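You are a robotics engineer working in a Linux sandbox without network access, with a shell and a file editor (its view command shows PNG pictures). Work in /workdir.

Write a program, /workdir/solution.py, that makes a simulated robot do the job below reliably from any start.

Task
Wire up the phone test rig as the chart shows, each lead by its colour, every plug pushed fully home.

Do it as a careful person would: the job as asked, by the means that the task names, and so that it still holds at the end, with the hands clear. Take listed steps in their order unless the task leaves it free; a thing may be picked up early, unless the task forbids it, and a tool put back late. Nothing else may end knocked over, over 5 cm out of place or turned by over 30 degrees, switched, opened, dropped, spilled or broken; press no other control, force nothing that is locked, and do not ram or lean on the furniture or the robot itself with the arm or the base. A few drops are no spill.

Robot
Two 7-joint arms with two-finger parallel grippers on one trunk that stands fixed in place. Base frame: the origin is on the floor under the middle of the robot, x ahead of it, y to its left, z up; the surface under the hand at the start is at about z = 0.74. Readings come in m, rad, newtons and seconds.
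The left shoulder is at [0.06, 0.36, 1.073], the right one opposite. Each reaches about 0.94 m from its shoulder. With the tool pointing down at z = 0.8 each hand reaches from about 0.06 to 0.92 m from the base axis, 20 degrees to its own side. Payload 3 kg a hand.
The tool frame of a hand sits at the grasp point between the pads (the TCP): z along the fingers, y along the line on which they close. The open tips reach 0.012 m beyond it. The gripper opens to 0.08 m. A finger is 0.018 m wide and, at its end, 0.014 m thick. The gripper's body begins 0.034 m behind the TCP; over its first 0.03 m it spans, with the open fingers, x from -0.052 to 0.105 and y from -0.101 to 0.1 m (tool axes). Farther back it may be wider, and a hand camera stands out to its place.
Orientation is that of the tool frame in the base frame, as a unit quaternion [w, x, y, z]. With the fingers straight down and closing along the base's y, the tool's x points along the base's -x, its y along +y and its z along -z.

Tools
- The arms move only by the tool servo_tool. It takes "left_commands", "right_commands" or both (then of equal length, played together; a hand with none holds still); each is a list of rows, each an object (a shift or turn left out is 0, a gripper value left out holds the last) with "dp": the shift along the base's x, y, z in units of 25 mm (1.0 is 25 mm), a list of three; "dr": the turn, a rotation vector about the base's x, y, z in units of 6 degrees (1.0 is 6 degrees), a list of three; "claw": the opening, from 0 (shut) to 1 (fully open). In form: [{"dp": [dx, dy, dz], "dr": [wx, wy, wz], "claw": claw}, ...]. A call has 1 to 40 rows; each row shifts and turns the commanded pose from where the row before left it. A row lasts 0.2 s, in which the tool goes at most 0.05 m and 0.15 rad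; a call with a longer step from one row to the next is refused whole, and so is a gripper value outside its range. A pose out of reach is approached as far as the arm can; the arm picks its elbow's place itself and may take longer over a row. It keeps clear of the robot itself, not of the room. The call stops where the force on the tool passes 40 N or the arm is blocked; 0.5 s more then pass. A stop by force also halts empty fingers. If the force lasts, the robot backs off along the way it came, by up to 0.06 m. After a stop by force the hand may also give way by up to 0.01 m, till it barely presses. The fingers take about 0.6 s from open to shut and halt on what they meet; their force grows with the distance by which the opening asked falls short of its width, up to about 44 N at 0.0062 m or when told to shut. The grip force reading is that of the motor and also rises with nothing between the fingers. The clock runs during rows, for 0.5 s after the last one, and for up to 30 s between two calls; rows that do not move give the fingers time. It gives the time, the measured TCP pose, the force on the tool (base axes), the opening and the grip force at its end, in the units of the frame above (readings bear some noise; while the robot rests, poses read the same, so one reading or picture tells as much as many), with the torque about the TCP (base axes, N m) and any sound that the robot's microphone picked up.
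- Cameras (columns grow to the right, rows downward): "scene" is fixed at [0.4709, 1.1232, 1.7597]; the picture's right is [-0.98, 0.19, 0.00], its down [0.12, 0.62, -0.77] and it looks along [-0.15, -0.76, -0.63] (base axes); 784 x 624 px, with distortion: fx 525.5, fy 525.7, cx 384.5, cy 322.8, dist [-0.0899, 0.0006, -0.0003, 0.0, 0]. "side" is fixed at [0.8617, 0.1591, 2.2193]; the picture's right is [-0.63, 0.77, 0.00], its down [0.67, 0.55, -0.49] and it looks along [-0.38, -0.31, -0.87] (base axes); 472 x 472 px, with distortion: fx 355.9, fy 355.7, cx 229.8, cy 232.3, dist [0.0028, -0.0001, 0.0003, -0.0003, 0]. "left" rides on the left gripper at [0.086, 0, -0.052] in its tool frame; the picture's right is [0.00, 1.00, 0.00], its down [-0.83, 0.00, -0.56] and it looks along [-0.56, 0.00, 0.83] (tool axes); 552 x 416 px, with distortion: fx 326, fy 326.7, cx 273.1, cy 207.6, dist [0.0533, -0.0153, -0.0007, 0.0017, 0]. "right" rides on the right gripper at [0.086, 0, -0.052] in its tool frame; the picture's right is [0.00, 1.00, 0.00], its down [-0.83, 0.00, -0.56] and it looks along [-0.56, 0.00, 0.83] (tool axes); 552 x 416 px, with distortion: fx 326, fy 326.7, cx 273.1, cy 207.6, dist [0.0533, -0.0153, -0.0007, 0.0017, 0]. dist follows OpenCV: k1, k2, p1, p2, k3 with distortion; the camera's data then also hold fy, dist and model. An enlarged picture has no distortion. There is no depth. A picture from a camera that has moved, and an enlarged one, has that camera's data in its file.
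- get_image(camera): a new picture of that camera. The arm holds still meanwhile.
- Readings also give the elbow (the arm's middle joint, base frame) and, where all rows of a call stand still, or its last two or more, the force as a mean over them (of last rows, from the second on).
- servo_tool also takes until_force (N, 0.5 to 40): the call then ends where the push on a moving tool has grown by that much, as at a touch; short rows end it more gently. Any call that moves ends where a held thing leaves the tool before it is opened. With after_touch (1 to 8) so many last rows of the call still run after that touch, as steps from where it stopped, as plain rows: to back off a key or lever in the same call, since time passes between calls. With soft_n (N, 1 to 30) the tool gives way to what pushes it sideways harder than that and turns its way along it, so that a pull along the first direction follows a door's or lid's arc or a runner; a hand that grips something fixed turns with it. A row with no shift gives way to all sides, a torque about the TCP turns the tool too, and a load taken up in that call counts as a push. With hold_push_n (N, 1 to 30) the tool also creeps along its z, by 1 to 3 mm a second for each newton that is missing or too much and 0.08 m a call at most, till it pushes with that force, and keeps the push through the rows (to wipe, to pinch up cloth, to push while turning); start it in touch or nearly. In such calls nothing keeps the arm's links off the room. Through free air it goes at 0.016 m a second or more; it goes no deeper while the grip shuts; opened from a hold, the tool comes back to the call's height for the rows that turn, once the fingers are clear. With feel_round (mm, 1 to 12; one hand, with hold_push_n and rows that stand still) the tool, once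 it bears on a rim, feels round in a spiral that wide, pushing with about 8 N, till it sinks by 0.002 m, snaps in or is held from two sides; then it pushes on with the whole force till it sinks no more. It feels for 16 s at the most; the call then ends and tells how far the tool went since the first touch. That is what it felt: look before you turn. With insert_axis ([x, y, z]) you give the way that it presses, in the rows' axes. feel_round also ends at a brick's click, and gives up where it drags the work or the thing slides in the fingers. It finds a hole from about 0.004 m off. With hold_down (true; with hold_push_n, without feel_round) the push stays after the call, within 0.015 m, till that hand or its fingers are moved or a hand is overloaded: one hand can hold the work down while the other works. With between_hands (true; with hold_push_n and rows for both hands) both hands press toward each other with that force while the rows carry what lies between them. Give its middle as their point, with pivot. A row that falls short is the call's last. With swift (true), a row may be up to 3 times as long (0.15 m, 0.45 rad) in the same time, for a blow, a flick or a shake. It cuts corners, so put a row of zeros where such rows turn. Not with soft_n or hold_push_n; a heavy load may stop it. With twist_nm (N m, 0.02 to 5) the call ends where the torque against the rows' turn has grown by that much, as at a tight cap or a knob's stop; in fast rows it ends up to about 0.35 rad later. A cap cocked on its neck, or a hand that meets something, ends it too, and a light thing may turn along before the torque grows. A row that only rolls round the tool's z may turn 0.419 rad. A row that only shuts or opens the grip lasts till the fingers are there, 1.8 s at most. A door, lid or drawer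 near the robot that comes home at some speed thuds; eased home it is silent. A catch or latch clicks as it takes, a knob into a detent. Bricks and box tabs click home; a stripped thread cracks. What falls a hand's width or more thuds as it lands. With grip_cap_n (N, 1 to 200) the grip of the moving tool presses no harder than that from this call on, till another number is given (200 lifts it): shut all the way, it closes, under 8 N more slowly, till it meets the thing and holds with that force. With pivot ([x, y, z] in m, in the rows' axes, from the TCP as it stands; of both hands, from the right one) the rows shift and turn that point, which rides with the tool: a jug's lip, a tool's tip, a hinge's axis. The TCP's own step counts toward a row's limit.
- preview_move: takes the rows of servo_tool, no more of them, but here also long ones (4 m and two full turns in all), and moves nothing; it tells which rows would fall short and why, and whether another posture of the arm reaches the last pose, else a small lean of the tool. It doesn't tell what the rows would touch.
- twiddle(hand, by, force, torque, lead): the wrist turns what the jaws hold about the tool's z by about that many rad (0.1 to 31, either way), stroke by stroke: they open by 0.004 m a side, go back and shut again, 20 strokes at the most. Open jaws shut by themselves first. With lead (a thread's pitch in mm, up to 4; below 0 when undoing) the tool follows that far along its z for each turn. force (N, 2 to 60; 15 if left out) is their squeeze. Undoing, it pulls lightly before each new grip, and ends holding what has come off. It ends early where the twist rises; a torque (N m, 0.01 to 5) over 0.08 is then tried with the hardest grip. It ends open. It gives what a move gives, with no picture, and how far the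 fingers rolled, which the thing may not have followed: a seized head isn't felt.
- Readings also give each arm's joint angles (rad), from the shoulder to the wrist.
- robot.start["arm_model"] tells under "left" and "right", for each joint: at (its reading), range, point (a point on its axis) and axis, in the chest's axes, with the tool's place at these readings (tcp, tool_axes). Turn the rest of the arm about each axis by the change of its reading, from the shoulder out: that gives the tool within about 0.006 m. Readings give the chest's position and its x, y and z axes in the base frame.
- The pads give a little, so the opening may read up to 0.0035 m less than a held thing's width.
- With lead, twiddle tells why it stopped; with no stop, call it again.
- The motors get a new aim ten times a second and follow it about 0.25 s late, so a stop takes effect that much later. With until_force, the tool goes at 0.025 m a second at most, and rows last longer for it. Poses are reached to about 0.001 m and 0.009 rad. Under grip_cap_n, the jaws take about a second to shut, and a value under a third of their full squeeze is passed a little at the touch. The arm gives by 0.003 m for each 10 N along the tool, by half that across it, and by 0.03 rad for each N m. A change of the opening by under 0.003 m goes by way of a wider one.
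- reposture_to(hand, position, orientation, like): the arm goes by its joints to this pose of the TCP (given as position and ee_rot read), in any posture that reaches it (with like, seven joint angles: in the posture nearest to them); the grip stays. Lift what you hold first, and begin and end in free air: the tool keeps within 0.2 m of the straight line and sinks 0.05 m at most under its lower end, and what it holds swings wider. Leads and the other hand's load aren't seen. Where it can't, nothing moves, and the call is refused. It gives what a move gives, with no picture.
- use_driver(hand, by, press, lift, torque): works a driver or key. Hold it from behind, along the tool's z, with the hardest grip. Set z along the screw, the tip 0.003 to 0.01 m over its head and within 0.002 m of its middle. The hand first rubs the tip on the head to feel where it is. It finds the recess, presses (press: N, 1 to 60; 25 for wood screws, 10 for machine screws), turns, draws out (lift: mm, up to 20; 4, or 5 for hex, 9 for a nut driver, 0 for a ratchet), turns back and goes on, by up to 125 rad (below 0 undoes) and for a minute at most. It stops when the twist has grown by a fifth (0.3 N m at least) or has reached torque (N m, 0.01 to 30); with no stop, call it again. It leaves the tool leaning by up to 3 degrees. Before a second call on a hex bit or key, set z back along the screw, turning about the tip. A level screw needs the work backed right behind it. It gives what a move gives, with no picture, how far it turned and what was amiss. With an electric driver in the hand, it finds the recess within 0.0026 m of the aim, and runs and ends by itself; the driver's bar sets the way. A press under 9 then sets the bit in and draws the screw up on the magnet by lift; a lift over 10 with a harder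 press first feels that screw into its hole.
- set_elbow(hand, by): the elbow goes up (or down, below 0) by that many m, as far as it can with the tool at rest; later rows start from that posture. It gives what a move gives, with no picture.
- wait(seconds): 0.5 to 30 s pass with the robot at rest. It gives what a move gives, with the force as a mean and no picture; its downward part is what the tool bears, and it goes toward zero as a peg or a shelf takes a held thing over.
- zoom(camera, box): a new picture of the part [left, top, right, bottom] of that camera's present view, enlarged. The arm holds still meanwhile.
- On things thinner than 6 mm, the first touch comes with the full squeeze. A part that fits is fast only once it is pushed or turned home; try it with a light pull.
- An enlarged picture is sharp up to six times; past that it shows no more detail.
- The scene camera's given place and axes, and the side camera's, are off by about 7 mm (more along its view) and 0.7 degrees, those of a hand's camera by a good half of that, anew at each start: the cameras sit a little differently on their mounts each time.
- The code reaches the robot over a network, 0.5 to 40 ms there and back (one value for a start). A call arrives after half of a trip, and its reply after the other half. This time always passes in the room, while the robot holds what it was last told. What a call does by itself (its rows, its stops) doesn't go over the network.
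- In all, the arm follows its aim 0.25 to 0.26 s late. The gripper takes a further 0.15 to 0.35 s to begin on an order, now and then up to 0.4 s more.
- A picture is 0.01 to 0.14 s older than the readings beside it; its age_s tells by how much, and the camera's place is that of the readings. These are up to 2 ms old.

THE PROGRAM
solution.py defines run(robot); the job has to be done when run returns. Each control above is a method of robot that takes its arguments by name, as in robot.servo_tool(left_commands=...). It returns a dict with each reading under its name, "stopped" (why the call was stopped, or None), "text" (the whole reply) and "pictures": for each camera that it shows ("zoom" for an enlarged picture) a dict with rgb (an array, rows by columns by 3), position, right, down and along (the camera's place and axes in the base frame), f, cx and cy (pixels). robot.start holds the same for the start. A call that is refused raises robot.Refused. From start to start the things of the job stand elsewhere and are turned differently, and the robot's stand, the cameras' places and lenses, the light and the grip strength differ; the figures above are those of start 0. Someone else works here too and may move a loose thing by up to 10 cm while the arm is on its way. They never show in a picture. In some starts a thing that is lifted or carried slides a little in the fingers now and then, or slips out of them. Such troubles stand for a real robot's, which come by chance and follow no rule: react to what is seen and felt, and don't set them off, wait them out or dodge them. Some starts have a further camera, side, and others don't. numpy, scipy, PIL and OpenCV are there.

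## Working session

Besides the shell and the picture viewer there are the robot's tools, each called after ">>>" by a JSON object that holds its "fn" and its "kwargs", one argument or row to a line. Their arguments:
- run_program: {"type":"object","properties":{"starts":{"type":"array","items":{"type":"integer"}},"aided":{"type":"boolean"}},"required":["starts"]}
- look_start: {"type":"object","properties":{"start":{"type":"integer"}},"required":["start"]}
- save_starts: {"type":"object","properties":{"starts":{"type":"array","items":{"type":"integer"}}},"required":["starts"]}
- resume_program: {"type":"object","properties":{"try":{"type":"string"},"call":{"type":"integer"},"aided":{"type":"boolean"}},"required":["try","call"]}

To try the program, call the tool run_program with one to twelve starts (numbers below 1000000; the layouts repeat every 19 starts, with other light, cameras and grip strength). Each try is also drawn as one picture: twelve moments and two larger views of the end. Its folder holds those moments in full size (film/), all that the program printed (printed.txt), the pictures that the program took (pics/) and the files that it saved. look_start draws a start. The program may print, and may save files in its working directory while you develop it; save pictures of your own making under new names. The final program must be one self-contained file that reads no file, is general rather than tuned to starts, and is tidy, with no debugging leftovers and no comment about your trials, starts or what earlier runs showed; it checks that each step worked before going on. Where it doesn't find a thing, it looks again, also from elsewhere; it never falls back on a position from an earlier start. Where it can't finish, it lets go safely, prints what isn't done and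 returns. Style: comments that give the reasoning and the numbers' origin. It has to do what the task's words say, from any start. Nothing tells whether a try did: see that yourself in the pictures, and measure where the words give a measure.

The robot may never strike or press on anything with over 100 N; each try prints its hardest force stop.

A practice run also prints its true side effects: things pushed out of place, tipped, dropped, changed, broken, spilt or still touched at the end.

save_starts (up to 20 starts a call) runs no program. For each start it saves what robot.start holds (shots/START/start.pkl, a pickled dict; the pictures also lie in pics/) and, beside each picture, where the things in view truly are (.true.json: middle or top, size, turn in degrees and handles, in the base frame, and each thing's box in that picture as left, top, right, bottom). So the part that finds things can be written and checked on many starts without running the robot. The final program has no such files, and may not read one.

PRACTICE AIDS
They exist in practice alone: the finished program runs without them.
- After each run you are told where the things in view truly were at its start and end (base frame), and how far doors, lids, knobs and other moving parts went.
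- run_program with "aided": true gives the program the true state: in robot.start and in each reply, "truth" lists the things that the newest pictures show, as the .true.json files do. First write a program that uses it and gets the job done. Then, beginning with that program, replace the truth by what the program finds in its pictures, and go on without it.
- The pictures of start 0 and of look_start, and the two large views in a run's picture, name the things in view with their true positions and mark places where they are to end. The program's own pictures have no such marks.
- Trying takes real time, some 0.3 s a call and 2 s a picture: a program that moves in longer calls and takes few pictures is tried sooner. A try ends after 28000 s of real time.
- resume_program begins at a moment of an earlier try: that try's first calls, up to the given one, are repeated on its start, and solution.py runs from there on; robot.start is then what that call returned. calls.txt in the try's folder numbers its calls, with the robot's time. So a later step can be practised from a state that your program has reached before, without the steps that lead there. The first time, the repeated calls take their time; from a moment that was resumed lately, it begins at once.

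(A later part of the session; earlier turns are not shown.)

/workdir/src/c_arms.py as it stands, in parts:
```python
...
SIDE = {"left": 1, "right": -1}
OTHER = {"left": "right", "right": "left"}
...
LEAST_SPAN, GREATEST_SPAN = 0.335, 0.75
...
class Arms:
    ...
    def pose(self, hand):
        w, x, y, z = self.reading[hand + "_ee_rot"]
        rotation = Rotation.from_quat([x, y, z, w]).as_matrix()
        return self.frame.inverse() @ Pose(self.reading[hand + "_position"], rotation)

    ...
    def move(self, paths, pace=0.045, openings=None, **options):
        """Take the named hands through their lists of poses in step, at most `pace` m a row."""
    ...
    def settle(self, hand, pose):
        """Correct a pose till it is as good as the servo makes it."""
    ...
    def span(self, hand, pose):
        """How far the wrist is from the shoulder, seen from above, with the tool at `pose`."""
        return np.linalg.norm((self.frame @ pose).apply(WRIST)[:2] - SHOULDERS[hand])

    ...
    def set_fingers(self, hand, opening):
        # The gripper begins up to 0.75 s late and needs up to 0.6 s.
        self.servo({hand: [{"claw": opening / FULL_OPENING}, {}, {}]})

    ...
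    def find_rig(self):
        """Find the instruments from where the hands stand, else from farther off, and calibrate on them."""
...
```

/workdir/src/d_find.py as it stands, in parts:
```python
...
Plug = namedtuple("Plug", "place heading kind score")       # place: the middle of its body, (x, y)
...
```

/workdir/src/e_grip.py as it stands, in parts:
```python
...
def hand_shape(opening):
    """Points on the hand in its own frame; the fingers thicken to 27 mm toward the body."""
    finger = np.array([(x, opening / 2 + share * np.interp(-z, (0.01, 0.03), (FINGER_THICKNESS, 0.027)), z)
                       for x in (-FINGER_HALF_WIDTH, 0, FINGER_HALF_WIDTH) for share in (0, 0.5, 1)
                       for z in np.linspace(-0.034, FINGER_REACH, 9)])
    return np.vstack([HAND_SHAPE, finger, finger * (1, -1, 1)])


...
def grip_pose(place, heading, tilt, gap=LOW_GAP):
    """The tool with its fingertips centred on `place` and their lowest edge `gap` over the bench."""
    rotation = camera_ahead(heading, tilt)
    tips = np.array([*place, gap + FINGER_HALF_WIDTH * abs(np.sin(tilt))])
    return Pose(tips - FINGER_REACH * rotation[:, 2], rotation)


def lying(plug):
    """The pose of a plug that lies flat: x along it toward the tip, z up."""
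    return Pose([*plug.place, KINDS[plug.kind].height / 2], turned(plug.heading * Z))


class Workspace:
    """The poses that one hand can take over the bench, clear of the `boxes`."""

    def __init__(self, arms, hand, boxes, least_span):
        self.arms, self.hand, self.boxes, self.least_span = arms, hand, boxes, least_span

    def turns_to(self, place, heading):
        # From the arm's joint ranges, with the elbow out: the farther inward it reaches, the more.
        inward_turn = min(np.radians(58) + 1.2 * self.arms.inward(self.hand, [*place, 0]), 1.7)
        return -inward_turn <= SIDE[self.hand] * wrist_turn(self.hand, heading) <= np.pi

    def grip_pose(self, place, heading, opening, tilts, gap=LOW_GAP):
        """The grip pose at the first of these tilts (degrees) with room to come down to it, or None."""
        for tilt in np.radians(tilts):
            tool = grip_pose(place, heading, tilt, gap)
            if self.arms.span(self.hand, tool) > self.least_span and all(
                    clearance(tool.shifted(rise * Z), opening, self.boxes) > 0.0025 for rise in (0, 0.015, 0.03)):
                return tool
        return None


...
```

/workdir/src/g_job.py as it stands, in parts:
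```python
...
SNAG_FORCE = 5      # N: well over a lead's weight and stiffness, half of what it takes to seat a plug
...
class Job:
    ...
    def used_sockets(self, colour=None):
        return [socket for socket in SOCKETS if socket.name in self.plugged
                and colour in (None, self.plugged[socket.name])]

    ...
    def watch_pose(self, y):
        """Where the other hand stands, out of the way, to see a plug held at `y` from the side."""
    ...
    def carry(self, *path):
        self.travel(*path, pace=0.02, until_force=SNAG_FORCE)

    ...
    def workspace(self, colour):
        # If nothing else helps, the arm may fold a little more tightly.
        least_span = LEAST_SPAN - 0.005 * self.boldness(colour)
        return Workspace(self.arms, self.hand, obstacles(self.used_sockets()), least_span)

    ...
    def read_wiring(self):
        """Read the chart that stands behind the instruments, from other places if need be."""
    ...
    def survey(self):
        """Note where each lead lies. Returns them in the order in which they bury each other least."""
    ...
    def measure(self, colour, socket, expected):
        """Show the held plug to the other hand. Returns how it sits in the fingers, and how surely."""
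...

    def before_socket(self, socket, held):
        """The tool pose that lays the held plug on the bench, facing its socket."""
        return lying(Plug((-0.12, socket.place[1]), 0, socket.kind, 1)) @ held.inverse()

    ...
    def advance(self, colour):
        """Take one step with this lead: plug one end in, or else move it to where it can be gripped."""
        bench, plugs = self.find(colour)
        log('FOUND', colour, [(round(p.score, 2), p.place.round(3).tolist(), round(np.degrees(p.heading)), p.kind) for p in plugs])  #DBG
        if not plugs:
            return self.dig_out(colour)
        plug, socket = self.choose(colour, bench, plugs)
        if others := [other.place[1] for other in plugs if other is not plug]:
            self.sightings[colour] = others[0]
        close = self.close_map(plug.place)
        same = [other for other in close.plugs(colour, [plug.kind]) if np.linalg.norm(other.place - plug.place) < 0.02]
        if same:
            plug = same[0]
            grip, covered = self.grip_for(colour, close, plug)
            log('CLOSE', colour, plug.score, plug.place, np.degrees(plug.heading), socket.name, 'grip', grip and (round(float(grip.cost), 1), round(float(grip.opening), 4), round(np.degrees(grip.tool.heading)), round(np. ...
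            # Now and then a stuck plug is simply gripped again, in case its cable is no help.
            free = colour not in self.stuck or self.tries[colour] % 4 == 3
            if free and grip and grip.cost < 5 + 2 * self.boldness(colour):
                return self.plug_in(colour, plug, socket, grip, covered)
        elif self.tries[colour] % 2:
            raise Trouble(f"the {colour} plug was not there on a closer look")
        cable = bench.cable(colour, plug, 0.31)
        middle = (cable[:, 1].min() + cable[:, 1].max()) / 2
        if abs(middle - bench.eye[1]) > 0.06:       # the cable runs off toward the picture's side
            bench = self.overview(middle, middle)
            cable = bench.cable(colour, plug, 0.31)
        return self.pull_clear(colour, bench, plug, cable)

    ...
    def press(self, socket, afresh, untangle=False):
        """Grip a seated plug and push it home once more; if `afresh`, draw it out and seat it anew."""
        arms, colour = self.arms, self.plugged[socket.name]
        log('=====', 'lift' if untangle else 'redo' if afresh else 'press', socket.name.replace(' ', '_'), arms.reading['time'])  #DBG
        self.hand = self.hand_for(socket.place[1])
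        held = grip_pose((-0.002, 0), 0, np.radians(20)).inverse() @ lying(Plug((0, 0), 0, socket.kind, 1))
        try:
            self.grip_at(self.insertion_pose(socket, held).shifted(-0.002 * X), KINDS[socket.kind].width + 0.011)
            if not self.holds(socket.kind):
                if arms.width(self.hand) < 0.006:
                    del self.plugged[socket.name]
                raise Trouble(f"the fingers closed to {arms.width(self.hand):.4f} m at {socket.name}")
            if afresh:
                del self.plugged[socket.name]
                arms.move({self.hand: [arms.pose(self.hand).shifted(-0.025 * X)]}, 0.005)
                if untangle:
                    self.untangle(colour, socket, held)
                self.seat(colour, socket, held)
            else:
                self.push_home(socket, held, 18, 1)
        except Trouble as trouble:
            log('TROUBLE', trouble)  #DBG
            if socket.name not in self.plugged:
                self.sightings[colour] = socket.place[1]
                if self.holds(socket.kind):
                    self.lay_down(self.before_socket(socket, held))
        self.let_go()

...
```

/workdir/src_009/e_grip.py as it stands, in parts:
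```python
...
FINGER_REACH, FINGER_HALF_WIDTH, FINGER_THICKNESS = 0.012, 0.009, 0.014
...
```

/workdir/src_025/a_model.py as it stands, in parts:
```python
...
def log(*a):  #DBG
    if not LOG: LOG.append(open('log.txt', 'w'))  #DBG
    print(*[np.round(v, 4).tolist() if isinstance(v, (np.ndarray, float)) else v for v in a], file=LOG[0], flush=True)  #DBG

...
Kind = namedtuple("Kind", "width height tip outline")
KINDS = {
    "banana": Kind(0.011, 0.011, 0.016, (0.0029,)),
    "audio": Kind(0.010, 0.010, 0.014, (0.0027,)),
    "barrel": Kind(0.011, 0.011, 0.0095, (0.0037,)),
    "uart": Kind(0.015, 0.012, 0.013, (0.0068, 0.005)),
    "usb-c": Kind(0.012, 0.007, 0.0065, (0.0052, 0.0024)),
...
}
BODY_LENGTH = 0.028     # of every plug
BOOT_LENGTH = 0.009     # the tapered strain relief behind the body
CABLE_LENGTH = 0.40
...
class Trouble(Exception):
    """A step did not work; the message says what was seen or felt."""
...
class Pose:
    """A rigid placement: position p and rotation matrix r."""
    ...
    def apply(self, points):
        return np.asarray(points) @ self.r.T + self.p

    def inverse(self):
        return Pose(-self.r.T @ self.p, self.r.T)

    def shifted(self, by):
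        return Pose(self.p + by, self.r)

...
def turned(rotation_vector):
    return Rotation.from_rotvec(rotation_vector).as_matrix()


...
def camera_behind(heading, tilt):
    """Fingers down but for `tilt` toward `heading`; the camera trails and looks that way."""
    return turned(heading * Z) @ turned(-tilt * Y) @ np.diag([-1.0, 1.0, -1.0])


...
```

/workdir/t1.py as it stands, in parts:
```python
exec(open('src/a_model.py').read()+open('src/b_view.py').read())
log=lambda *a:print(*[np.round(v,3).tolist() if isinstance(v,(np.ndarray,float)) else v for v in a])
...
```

```bash
cd /workdir; sed -i 's/np.arccos(-grip.tool.r\[2, 2\])/np.arccos(min(1, -grip.tool.r[2, 2]))/' src/g_job.py; python3 summ.py 025 '*' | cut -c1-420; grep -h "^FRAME\|^SHARE" runs/025_*/log.txt | paste - - | cut -c1-100
```

```text
## 025_start57 All 18 plugs are home as the chart shows. E7
  blue@260: g0.1 OK | g16.6H P3 | g4.6 OK
  black@492: g0.3 OK | g6.1 P2 | g1.8 OK
  red@639: g22.0H P28 <red cable cannot be reached>
  yellow@656: g47.2H P19 <yellow cable cannot be reached>
  orange@765: g4.2 OK | g16.6H P4 | g1.0 OK
  red@927: g25.7H P29 <red cable cannot be reached>
  yellow@950: g52.6H P21 <yellow cable cannot be reached>
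  red@966: g24.2H P31 <red cable cannot be reached>
  yellow@985: g53.8H P22 <yellow cable cannot be reached>
  red@1000: g21.1H P5
  yellow@1042: g45.2H P4
  red@1087: <red was not there a closer look> | g103.2H P11 <shake off> | g27.0H P14 <shake off> | g0.8 <stop force tool changed by as much>
  yellow@1370: g23.7H P29 <yellow cable cannot be reached>
  red@1389: g8.1 P11 | g2.4H OK | g10.0H P5 <missed red cable> | g1.4 OK <shake off>
  press@1719: ~HUB_12V ok E
## 025_start59 All 18 plugs are home as the chart shows. E4
  blue@457: g0.3 OK | g- P13 | g1.2 OK
  green@598: g12.2 P8 | g0.2 OK | g4.0H OK
  yellow@760: g6.8 P4 | g37.5H P6 | g0.0 OK | g0.4 OK
  orange@951: g0.0 OK | g17.1 P3 | g0.0 OK
  purple@1083: g0.0 OK | g8.3 P11 <stop force tool changed by as much> | g10.4H P10 pop! <stop force tool changed by as much>
  CHECK PROGRAMMER USB purple -0.1 [-13.8, -1.3, 12.3]
  redo@1240: ~PROGRAMMER_USB <closed 0.0000 m at PROGRAMMER USB>
  purple@1260: g15.8H P8 | g0.0 OK | g1.1 OK
  press@1437: ~HUB_12V ok E
## 025_start61 All 18 plugs are home as the chart shows. E24
  black@171: g2.4H OK <shake off> | g4.1H OK
  blue@724: g0.0 OK | g3.2 <closed 0.0167 m blue> | g1.5 P4 <shake off> | g0.1 OK
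  white@1022: g7.4 P4 40N | g0.0 OK | g2.7 OK E
  press@1203: ~HUB_12V ok E
## 025_start62 All 18 plugs are home as the chart shows. E4
  yellow@455: g10.8H P15 <yellow cable cannot be reached>
  pink@762: g2.8 OK | g10.0H P6 <stop force tool changed by as much> <shake off> | g1.4 OK
  yellow@944: g14.8H P17 | g20.7H P9 | P237 <yellow cable cannot be reached> | g37.9H P20 | g2.1 OK | g0.0 OK
  press@1230: ~HUB_12V ok E
## 025_start64 All 18 plugs are home as the chart shows. E15
  blue@348: g0.4 OK | g- P4 | g1.8 OK
  yellow@584: g1.7 no(-2.0) no(-0.4) OK | g0.3 OK
  white@729: g1.2 OK | g13.6H P4 <shake off> | g17.8H P10 <shake off> | g15.0H P6 | g0.0 OK
  red@1029: g0.3 OK | g4.9H <closed 0.0002 m red> | g4.0H P4 | g2.9 OK
  black@1208: g14.7H P7 | g1.8 OK | g0.0 OK
  CHECK HUB 1 white 0.43 [-0.8, 3.8, -8.3]
  redo@1387: ~HUB_1 pop! OK
  press@1419: ~HUB_12V ok E
## 025_start65 All 18 plugs are home as the chart shows. E23
  green@262: g5.3 P4 <stop force tool changed by as much> | g1.1 OK | g9.2 P3 <shake off> | g13.9H P5 <shake off> | g19.0H P4 <stop force tool changed by as much> <shake off> | g0.7 OK
  black@639: g0.0 OK <shake off> | g3.9H <closed 0.0000 m black> | g14.2 P3 | g1.5 OK
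  blue@954: g0.1 OK | g19.2H P2 | g6.3 OK
  white@1105: g0.1 OK | g23.4 P5 <shake off> | g4.3 OK
  orange@1382: g0.0 OK | g0.3 OK E
  press@1498: ~HUB_12V ok E
## 025_start67 All 18 plugs are home as the chart shows. E4
  blue@541: g1.4 OK | g14.3H P2 | g7.5H P3 | g3.2H OK
  press@1019: ~HUB_12V ok E
## 025_start68 All 18 plugs are home as the chart shows. E8
  red@49: g22.9H P19 <red cable cannot be reached>
  yellow@92: g0.1 OK | g4.7H <closed 0.0132 m yellow> | g2.4H P3 | g0.0 OK
  black@422: g4.0 OK <shake off> | g0.0 OK
  blue@633: g0.6 OK | g17.6H P4 | g0.0 OK
  white@771: g1.0 OK | g14.7 P4 | g0.0 OK
  purple@918: g4.4 <landed 0.008 m too high> | g11.7H P5 <shake off> | g9.4H P14 <shake off> | g13.6 P14 40N
  red@1138: g31.8H P18 <red cable cannot be reached>
  purple@1158: g2.9H OK | g19.3 P4 <shake off> | g1.7 OK
  red@1337: g31.9H P15 <shake off> | g27.3H P9 | g33.6H P22 | g36.1H P35 <red cable cannot be reached> | g36.5H P37 | g45.7H P21 | g34.0H P14 <shake off> | g1.0 OK | g2.6 OK
  press@1844: ~HUB_12V ok E
## 025_start69                                                                                                         ~~~~~^^^^^^^^^^^^^^^^^^^^^^^^^^^^^^^^^^^^^^^^^^^
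ValueError: cannot convert float NaN to integer E35
  white@168: g0.0 OK | g7.1H P3 <shake off> | g0.2 OK
  blue@625: g2.1 OK | g9.9 P8 <stop force tool changed by as much> <shake off> | g3.0 <closed 0.0108 m blue> | <blue was not there a closer look> | P21 <stop force tool changed by as much> <shake off>
  red@933: g42.9H P3 | g0.4 OK <shake off> | g4.4H OK
  green@1105: g3.9 OK | g- P24 <green cable cannot be reached>
  blue@1267: g22.1 P33 <blue cable cannot be reached>
  green@1316: g- P36 <green cable cannot be reached>
  blue@1346: g22.0 P26 <stop force tool changed by as much> |
  lift@1419: ~FIXTURE_UART pop! OK
  CHECK PROGRAMMER USB purple 0.69 [-0.7, -1.3, 5.2]
  redo@1511: ~PROGRAMMER_USB pop! OK
  blue@1546: g1.5 <closed 0.0115 m blue>
  green@1598: unseen P13 <shake off> | g29.9H P4 40N <shake off>
  blue@1780: unseen P17 | g4.0 <closed 0.0114 m blue> | unseen P20 <shake off> | g6.2 <closed 0.0110 m blue>
  blue@2067: g8.9 P41 <landed 0.016 m too high> |
  lift@2124: ~FIXTURE_UART pop! OK E
  blue@2220: E
## 025_start71 All 18 plugs are home as the chart shows. E9
  purple@428: g0.0 OK | g8.7H P7 <stop force tool changed by as much> pop! <shake off>
  CHECK HUB 2 purple -0.03 [-15.5, -3.2, 1.1]
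  redo@565: ~HUB_2 <closed 0.0004 m at HUB 2>
  purple@581: g- P7 | g1.0 OK | g0.0 OK
  white@734: g4.3 OK | g14.4H P27 <white cable cannot be reached>
  blue@794: g4.4 OK | g19.4 P4 <missed blue cable> | g19.3 P5 | g0.2 OK
  green@974: g8.2 P3 | g0.3 OK | g8.1H P6 <stop force tool changed by as much> <shake off> | g0.8 OK
  white@1295: g14.6H P35 <white cable cannot be reached> | g14.6H P36 <white cable cannot be reached> | g14.6H P36 <white cable cannot be reached> | g14.5H P39 <white cable cannot be reached> | g14.5H OK
  press@1441: ~HUB_12V ok E
## 025_start73 All 18 plugs are home as the chart shows. E27
  red@49: g16.9H P5 | g5.4H | g5.2H OK | g2.7H OK
  yellow@249: g1.7 OK | g37.5H P2 | g0.1 OK
  green@573: g1.7 OK | unseen P9 <shake off> | g1.1 OK
  white@767: g0.0 OK | g14.6 P3 | g0.0 OK
  purple@1015: g1.2 OK | g9.5H P10 <shake off> | g1.1 OK
  orange@1172: g0.3 OK | g15.6 P11 | g0.0 OK E
  press@1349: ~HUB_12V ok E
## 025_start74 All 18 plugs are home as the chart shows. E15
  red@248: g3.8H OK | g9.2H P12 <shake off> | g0.0 <stop force tool changed by as much> | g0.4 <stop force tool changed by as much> | g0.8 P4
  purple@501: g1.2 <stop held thing left tool; command> | g2.8H OK | g0.0 OK
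  pink@885: g0.8 OK | unseen P7 <shake off> | g3.1H OK
  white@1072: g11.6H P16 <white cable cannot be reached>
  red@1086: g7.6 <landed 0.011 m too high> | g5.2 P7 |
  lift@1150: ~METER_A pop! OK
  white@1294: g11.6H P17 | g1.1 OK | g17.5 P4 <shake off> | g13.1H P14 <stop force tool changed by as much> | g11.2 P15 <stop force tool changed by as much> | g9.4 <closed 0.0003 m white> | g11.6H P15 <stop force tool changed by as much> | g19.2 P6 <shake off> |
  lift@1704: ~FIXTURE_USB pop! OK
  press@1878: ~HUB_12V ok E
SHARE 70 70	FRAME [0.7129, 0.3438, 0.7401] 0.0007 0.0651
SHARE 68 68	FRAME [0.7124, 0.2941, 0.7403] 0.0003 0.0268
SHARE 67 67	FRAME [0.6129, 0.2444, 0.7401] 0.0003 0.0366
SHARE 65 65	FRAME [0.6628, 0.3936, 0.7407] -0.0007 0.0451
SHARE 68 68	FRAME [0.6623, 0.4445, 0.7402] 0.0002 0.0599
SHARE 71 71	FRAME [0.663, 0.3938, 0.7397] -0.0009 0.0544
SHARE 69 69	FRAME [0.7629, 0.2934, 0.7407] -0.0007 0.0499
SHARE 71 71	FRAME [0.7124, 0.2947, 0.74] 0.001 0.0562
SHARE 70 70	FRAME [0.6125, 0.3944, 0.7406] 0.0003 0.0529
SHARE 66 66	FRAME [0.7627, 0.4441, 0.7396] -0.0001 0.0628
SHARE 69 69	FRAME [0.6125, 0.3947, 0.7401] 0.0007 0.0518
SHARE 70 70	FRAME [0.6631, 0.2442, 0.7403] 0.0009 0.0583
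```

```bash
cd /workdir && rm -f v/a.png; python3 sh.py 025_start69:40:626:665:745:750c:810:850:1270:1350:1548:1550c:1782:1860c:1900:2000c:2222
```

```text
(no output)
```

View /workdir/v/a.png

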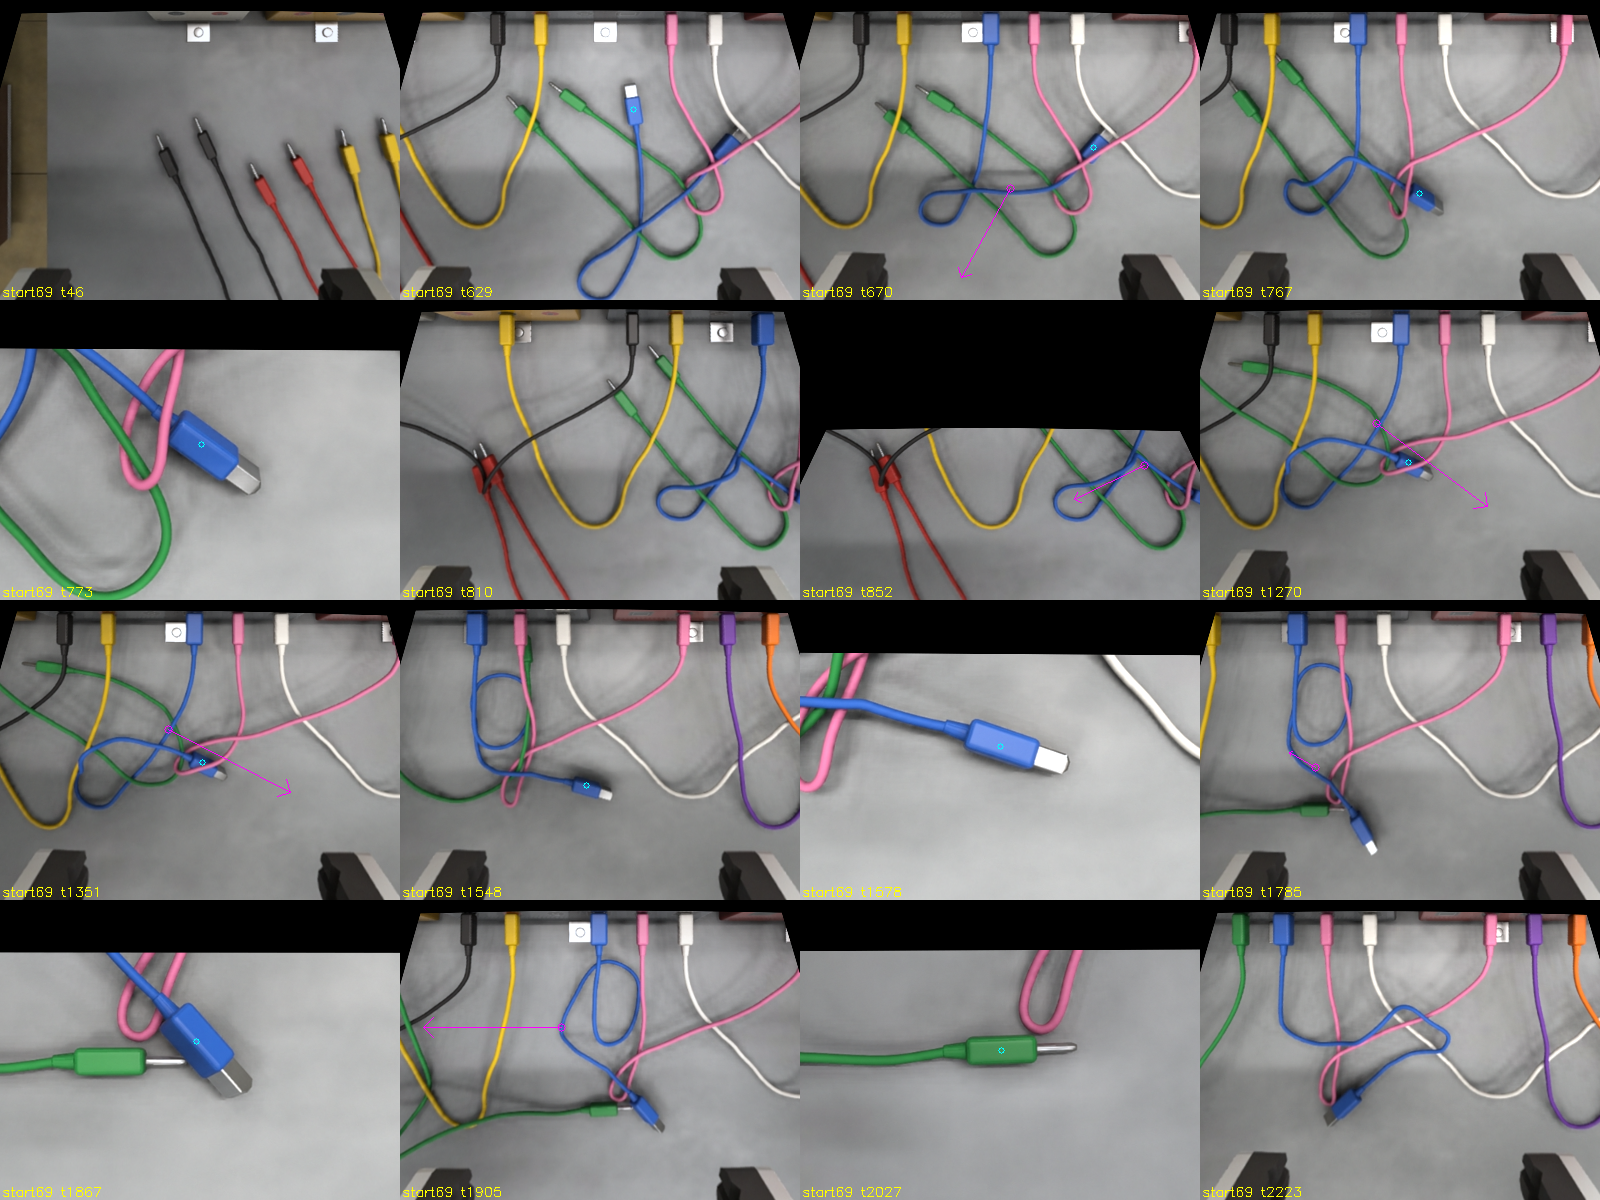

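```bash
cd /workdir && python3 - <<'E'
def sub(f,a,b,n=1):
    t=open(f).read(); assert t.count(a)>=1,(f,a); assert n==0 or t.count(a)==n,(f,a,t.count(a)); open(f,'w').write(t.replace(a,b))
sub('src/a_model.py','''BODY_LENGTH = 0.028     # of every plug
''','''# A twist in its cable may roll a flat plug onto its edge; it then looks and feels like another kind.
ON_EDGE = {name: name + " on edge" for name, kind in KINDS.items() if kind.width > kind.height}
KINDS.update({ON_EDGE[name]: Kind(height, width, tip, outline[::-1])
              for name, (width, height, tip, outline) in KINDS.items() if name in ON_EDGE})
BODY_LENGTH = 0.028     # of every plug
''')
sub('src/e_grip.py','''class Workspace:''','''def plain_hold(kind, tilt):
    """The pose of a plug in the tool frame when it is gripped 2 mm behind its middle at this tilt."""
    return grip_pose((-0.002, 0), 0, np.radians(tilt)).inverse() @ lying(Plug((0, 0), 0, kind, 1))


# The other hand, in a plug's frame, holding it end-on by its metal tip, 1 mm short of the body.
TIP_GRIP = Pose((BODY_LENGTH / 2 + 0.001 + FINGER_REACH) * X, camera_behind(np.pi, np.pi / 2))


def hands_apart(held):
    """Whether there is room for the `TIP_GRIP` on a plug that is `held` like this."""
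    one, other = held.inverse().apply(hand_shape(0.01)), TIP_GRIP.apply(hand_shape(0.02))
    return np.linalg.norm(one[:, None] - other, axis=-1).min() > 0.005


class Workspace:''')
sub('src/g_job.py','''        held = grip_pose((-0.002, 0), 0, np.radians(20)).inverse() @ lying(Plug((0, 0), 0, socket.kind, 1))
''','''        held = plain_hold(socket.kind, 20)
''')
sub('src/g_job.py','''    def before_socket(self, socket, held):''','''    def meeting_place(self, colour, held):
        """A pose for the held plug, pointing up at the other hand, that both hands and its cable can reach."""
        side, space, options = SIDE[self.hand], self.workspace(colour), []
        anchor = (self.used_sockets(colour) or self.wiring[colour])[0].place
        for x, shift, turn in product((-0.13, -0.17, -0.21), np.arange(-0.08, 0.25, 0.04), np.radians((50, 65, 80))):
            # At this height the other hand's camera and body stay 7 cm above the bench.
            plug = Pose([x, anchor[1] - side * shift, 0.15], turned(-side * turn * Z) @ turned(-np.radians(20) * Y))
            if (space.turns_to(plug.p[:2], plug.heading)
                    and self.arms.span(self.hand, plug @ held.inverse()) > LEAST_SPAN + 0.03
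                    and LEAST_SPAN + 0.03 < self.arms.span(OTHER[self.hand], plug @ TIP_GRIP) < GREATEST_SPAN - 0.03):
                options.append((np.linalg.norm(plug.p - anchor) - 0.05 * turn, plug))
        if not options:
            raise Trouble(f"the hands cannot meet at the {colour} plug")
        return min(options, key=lambda option: option[0])[1]

    def roll_over(self, colour, kind, held):
        """Roll a plug held on edge by a quarter turn, with the other hand holding its tip. Returns the new hold."""
        arms, helper = self.arms, OTHER[self.hand]
        self.carry(self.meeting_place(colour, held) @ held.inverse())
        plug = arms.pose(self.hand) @ held
        ready, clear = (plug @ TIP_GRIP.shifted(distance * X) for distance in (0.02, 0.08))
        try:
            arms.move({helper: [clear, ready]}, 0.02, {helper: 0.02})
            arms.settle(helper, ready)
            arms.move({helper: [plug @ TIP_GRIP]}, 0.005, until_force=SNAG_FORCE)
            arms.set_fingers(helper, 0)
            log('TIP', arms.width(helper))  #DBG
            if arms.width(helper) < 0.0015:
                raise Trouble(f"the {helper} hand missed the tip of the {colour} plug")
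            arms.set_fingers(self.hand, 0.04)
            # Tilted by 35 degrees, the working hand keeps its camera out of the other's swing.
            held, grip = plain_hold(kind, 35), arms.pose(helper)
            arms.move({self.hand: [plug @ held.inverse()]}, 0.005)
            arms.move({helper: [grip @ Pose(r=turned(SIDE[self.hand] * roll * Z))
                                for roll in np.radians(range(15, 91, 15))]})
            arms.set_fingers(self.hand, 0)
            log('ROLLED', arms.width(self.hand))  #DBG
        finally:
            arms.set_fingers(helper, 0.02)
            arms.move({helper: [Pose(clear.p, arms.pose(helper).r), self.watch_pose(plug.p[1])]})
        return held

    def before_socket(self, socket, held):''')
E
cat > x_hand.py <<'E'
def run(robot):
    job = Job(robot)
    arms = job.arms
    arms.find_rig()
    job.wiring = job.read_wiring()
    job.survey()
    plain = job.seat
    def seat(colour, socket, held):
        for kind, new in ((socket.kind, ON_EDGE[socket.kind]), (ON_EDGE[socket.kind], socket.kind)):
            held, q = job.measure(colour, socket._replace(kind=kind), held)
            log('APART', hands_apart(held), q)
            held = job.roll_over(colour, new, held)
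        plain(colour, socket, held)
    job.seat = seat
    job.tries['blue'] = 1
    try: job.advance('blue')
    except Trouble as t: print(t)
    print(*[l for l in open('log.txt') if l.startswith(('TIP', 'ROLLED', 'NOTE', 'HOLD', 'APART', 'INSERT'))])
E
python3 build.py x_hand.py; python3 - <<'E'
import sys; sys.path.insert(0,'/workdir')
from off import *
for t in (-10,0,10,20,28,35):
    held=plain_hold('usb-a on edge',t)
    one=held.inverse().apply(hand_shape(0.01))
    print(t,[round(float(np.linalg.norm(one[:,None]-(TIP_GRIP@Pose(r=turned(np.radians(r)*Z))).apply(hand_shape(0.02)),axis=-1)[one[:,2]>0.03].min()),3) for r in (0,30,60,75,90)])
E
```

```text
1815 lines
-10 [0.0, 0.002, 0.001, 0.001, 0.002]
0 [0.002, 0.002, 0.001, 0.001, 0.002]
10 [0.018, 0.017, 0.002, 0.001, 0.001]
20 [0.03, 0.024, 0.008, 0.002, 0.001]
28 [0.034, 0.028, 0.015, 0.007, 0.007]
35 [0.037, 0.032, 0.025, 0.02, 0.02]
```

>>> {"fn": "run_program", "kwargs": {
  "starts": [67]
}}

```text
start 67: the program ran to its end; ended at 195 s after 102 calls; force stops 0; side effects: none; picture: runs/026_start67/film.png
truly, at the start (base frame, m): black test lead middle [0.547, 0.261, 0.742]; black plug middle [0.655, 0.323, 0.745], turned -70.0 degrees; black plug middle [0.669, 0.283, 0.745], turned -70.0 degrees; red test lead middle [0.463, 0.184, 0.742]; red plug middle [0.586, 0.2, 0.745], turned -92.0 degrees; red plug middle [0.584, 0.158, 0.745], turned -92.0 degrees; yellow test lead middle [0.489, 0.091, 0.743]; yellow plug middle [0.614, 0.102, 0.745], turned -98.0 degrees; yellow plug middle [0.608, 0.059, 0.745], turned -93.0 degrees; green test lead middle [0.561, 0.051, 0.742]; green plug middle [0.671, 0.072, 0.745], turned -100.0 degrees; green plug middle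 [0.693, 0.025, 0.745], turned -94.0 degrees; blue test lead middle [0.599, -0.039, 0.742]; blue plug middle [0.719, -0.009, 0.746], turned -86.0 degrees; blue plug middle [0.722, -0.051, 0.746], turned -86.0 degrees; pink test lead middle [0.532, -0.18, 0.742]
truly, at the end (base frame, m): black test lead middle [0.547, 0.261, 0.742]; black plug middle [0.655, 0.323, 0.745], turned -70.0 degrees; black plug middle [0.669, 0.283, 0.745], turned -70.0 degrees; red test lead middle [0.463, 0.184, 0.742]; red plug middle [0.586, 0.2, 0.745], turned -92.0 degrees; red plug middle [0.584, 0.158, 0.745], turned -92.0 degrees; yellow test lead middle [0.489, 0.091, 0.743]; yellow plug middle [0.614, 0.102, 0.745], turned -98.0 degrees; yellow plug middle [0.608, 0.059, 0.745], turned -93.0 degrees; green test lead middle [0.561, 0.051, 0.742]; green plug middle [0.671, 0.072, 0.745], turned -100.0 degrees; green plug middle [0.693, 0.025, 0.745], turned -94.0 degrees; blue test lead middle [0.631, -0.086, 0.756]; blue plug middle [0.726, -0.013, 0.747], turned 124.0 degrees; blue plug middle [0.751, -0.079, 0.776], turned 91.0 degrees; pink test lead middle [0.532, -0.18, 0.742]
HOLD 0.387 [0.7, 0.0, 0.1] -0.6684 0.0141
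 APART True 0.387
 TIP 0.0106
 NOTE out of reach
 ROLLED 0.0112
 HOLD 0.4465 [-0.2, 0.0, -0.4] 5.4431 0.0111
 HOLD 0.3956 [-0.3, 0.0, 0.0] 5.1566 0.0111
 APART True 0.3956
 TIP 0.0068
 NOTE out of reach
 ROLLED 0.0142
 HOLD 0.4158 [-0.3, 0.0, 1.6] 4.9656 0.0142
 HOLD 0.4318 [-0.3, 0.0, 1.7] 4.4882 0.0142
 INSERT FIXTURE UART right 18 off [0.2, 0.3, 0.1] drift [0.0, 0.0, 0.0] ['snap'] 188.3
```

```bash
cd /workdir && ls && wc -l src/*.py && cat x_hand.py && cat build.py
```

```text
__pycache__
ba0.py
build.py
colstat.py
cov.py
dev.py
exlib.py
hook.pkl
k2.py
k3.py
kin.py
lg.py
mont.py
off.py
pics
qs.py
runs
sh.py
shots
sol_015.py
sol_021.py
sol_025.py
solution.py
solution_012.py
src
src_009
src_010
src_012
src_015
src_021
src_025
start0
summ.py
t1.py
t10.py
t11.py
t12.py
t13.py
t14.py
t15.py
t16.py
t17.py
t18.py
t19.py
t2.py
t20.py
t21.py
t22.py
t23.py
t24.py
t25.py
t26.py
t27.py
t28.py
t29.py
t3.py
t30.py
t31.py
t32.py
t33.py
t34.py
t35.py
t36.py
t37.py
t4.py
t5.py
t6.py
t7.py
t8.py
t8b.py
t9.py
tile.py
v
x_cal.py
x_collect.py
x_hand.py
x_hook.py
x_lift.py
x_post.py
x_pull.py
x_roll.py
  159 src/a_model.py
  185 src/b_view.py
  219 src/c_arms.py
  343 src/d_find.py
  202 src/e_grip.py
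   59 src/f_chart.py
  620 src/g_job.py
 1787 total
def run(robot):
    job = Job(robot)
    arms = job.arms
    arms.find_rig()
    job.wiring = job.read_wiring()
    job.survey()
    plain = job.seat
    def seat(colour, socket, held):
        for kind, new in ((socket.kind, ON_EDGE[socket.kind]), (ON_EDGE[socket.kind], socket.kind)):
            held, q = job.measure(colour, socket._replace(kind=kind), held)
            log('APART', hands_apart(held), q)
            held = job.roll_over(colour, new, held)
        plain(colour, socket, held)
    job.seat = seat
    job.tries['blue'] = 1
    try: job.advance('blue')
    except Trouble as t: print(t)
    print(*[l for l in open('log.txt') if l.startswith(('TIP', 'ROLLED', 'NOTE', 'HOLD', 'APART', 'INSERT'))])
import sys,glob
# build.py [final] [extra files...]
args=sys.argv[1:]; final=args[:1]==['final']
if final: args=args[1:]
files=sorted(glob.glob('src/[a-z]_*.py'))+args
text=''
for f in files:
    text+=open(f).read().rstrip('\n')+'\n\n\n'
text=text.rstrip('\n')+'\n'
if final: text=''.join(l for l in text.splitlines(True) if '#DBG' not in l)
open('solution.py','w').write(text); compile(text,'solution.py','exec'); print(len(text.splitlines()),'lines')
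```

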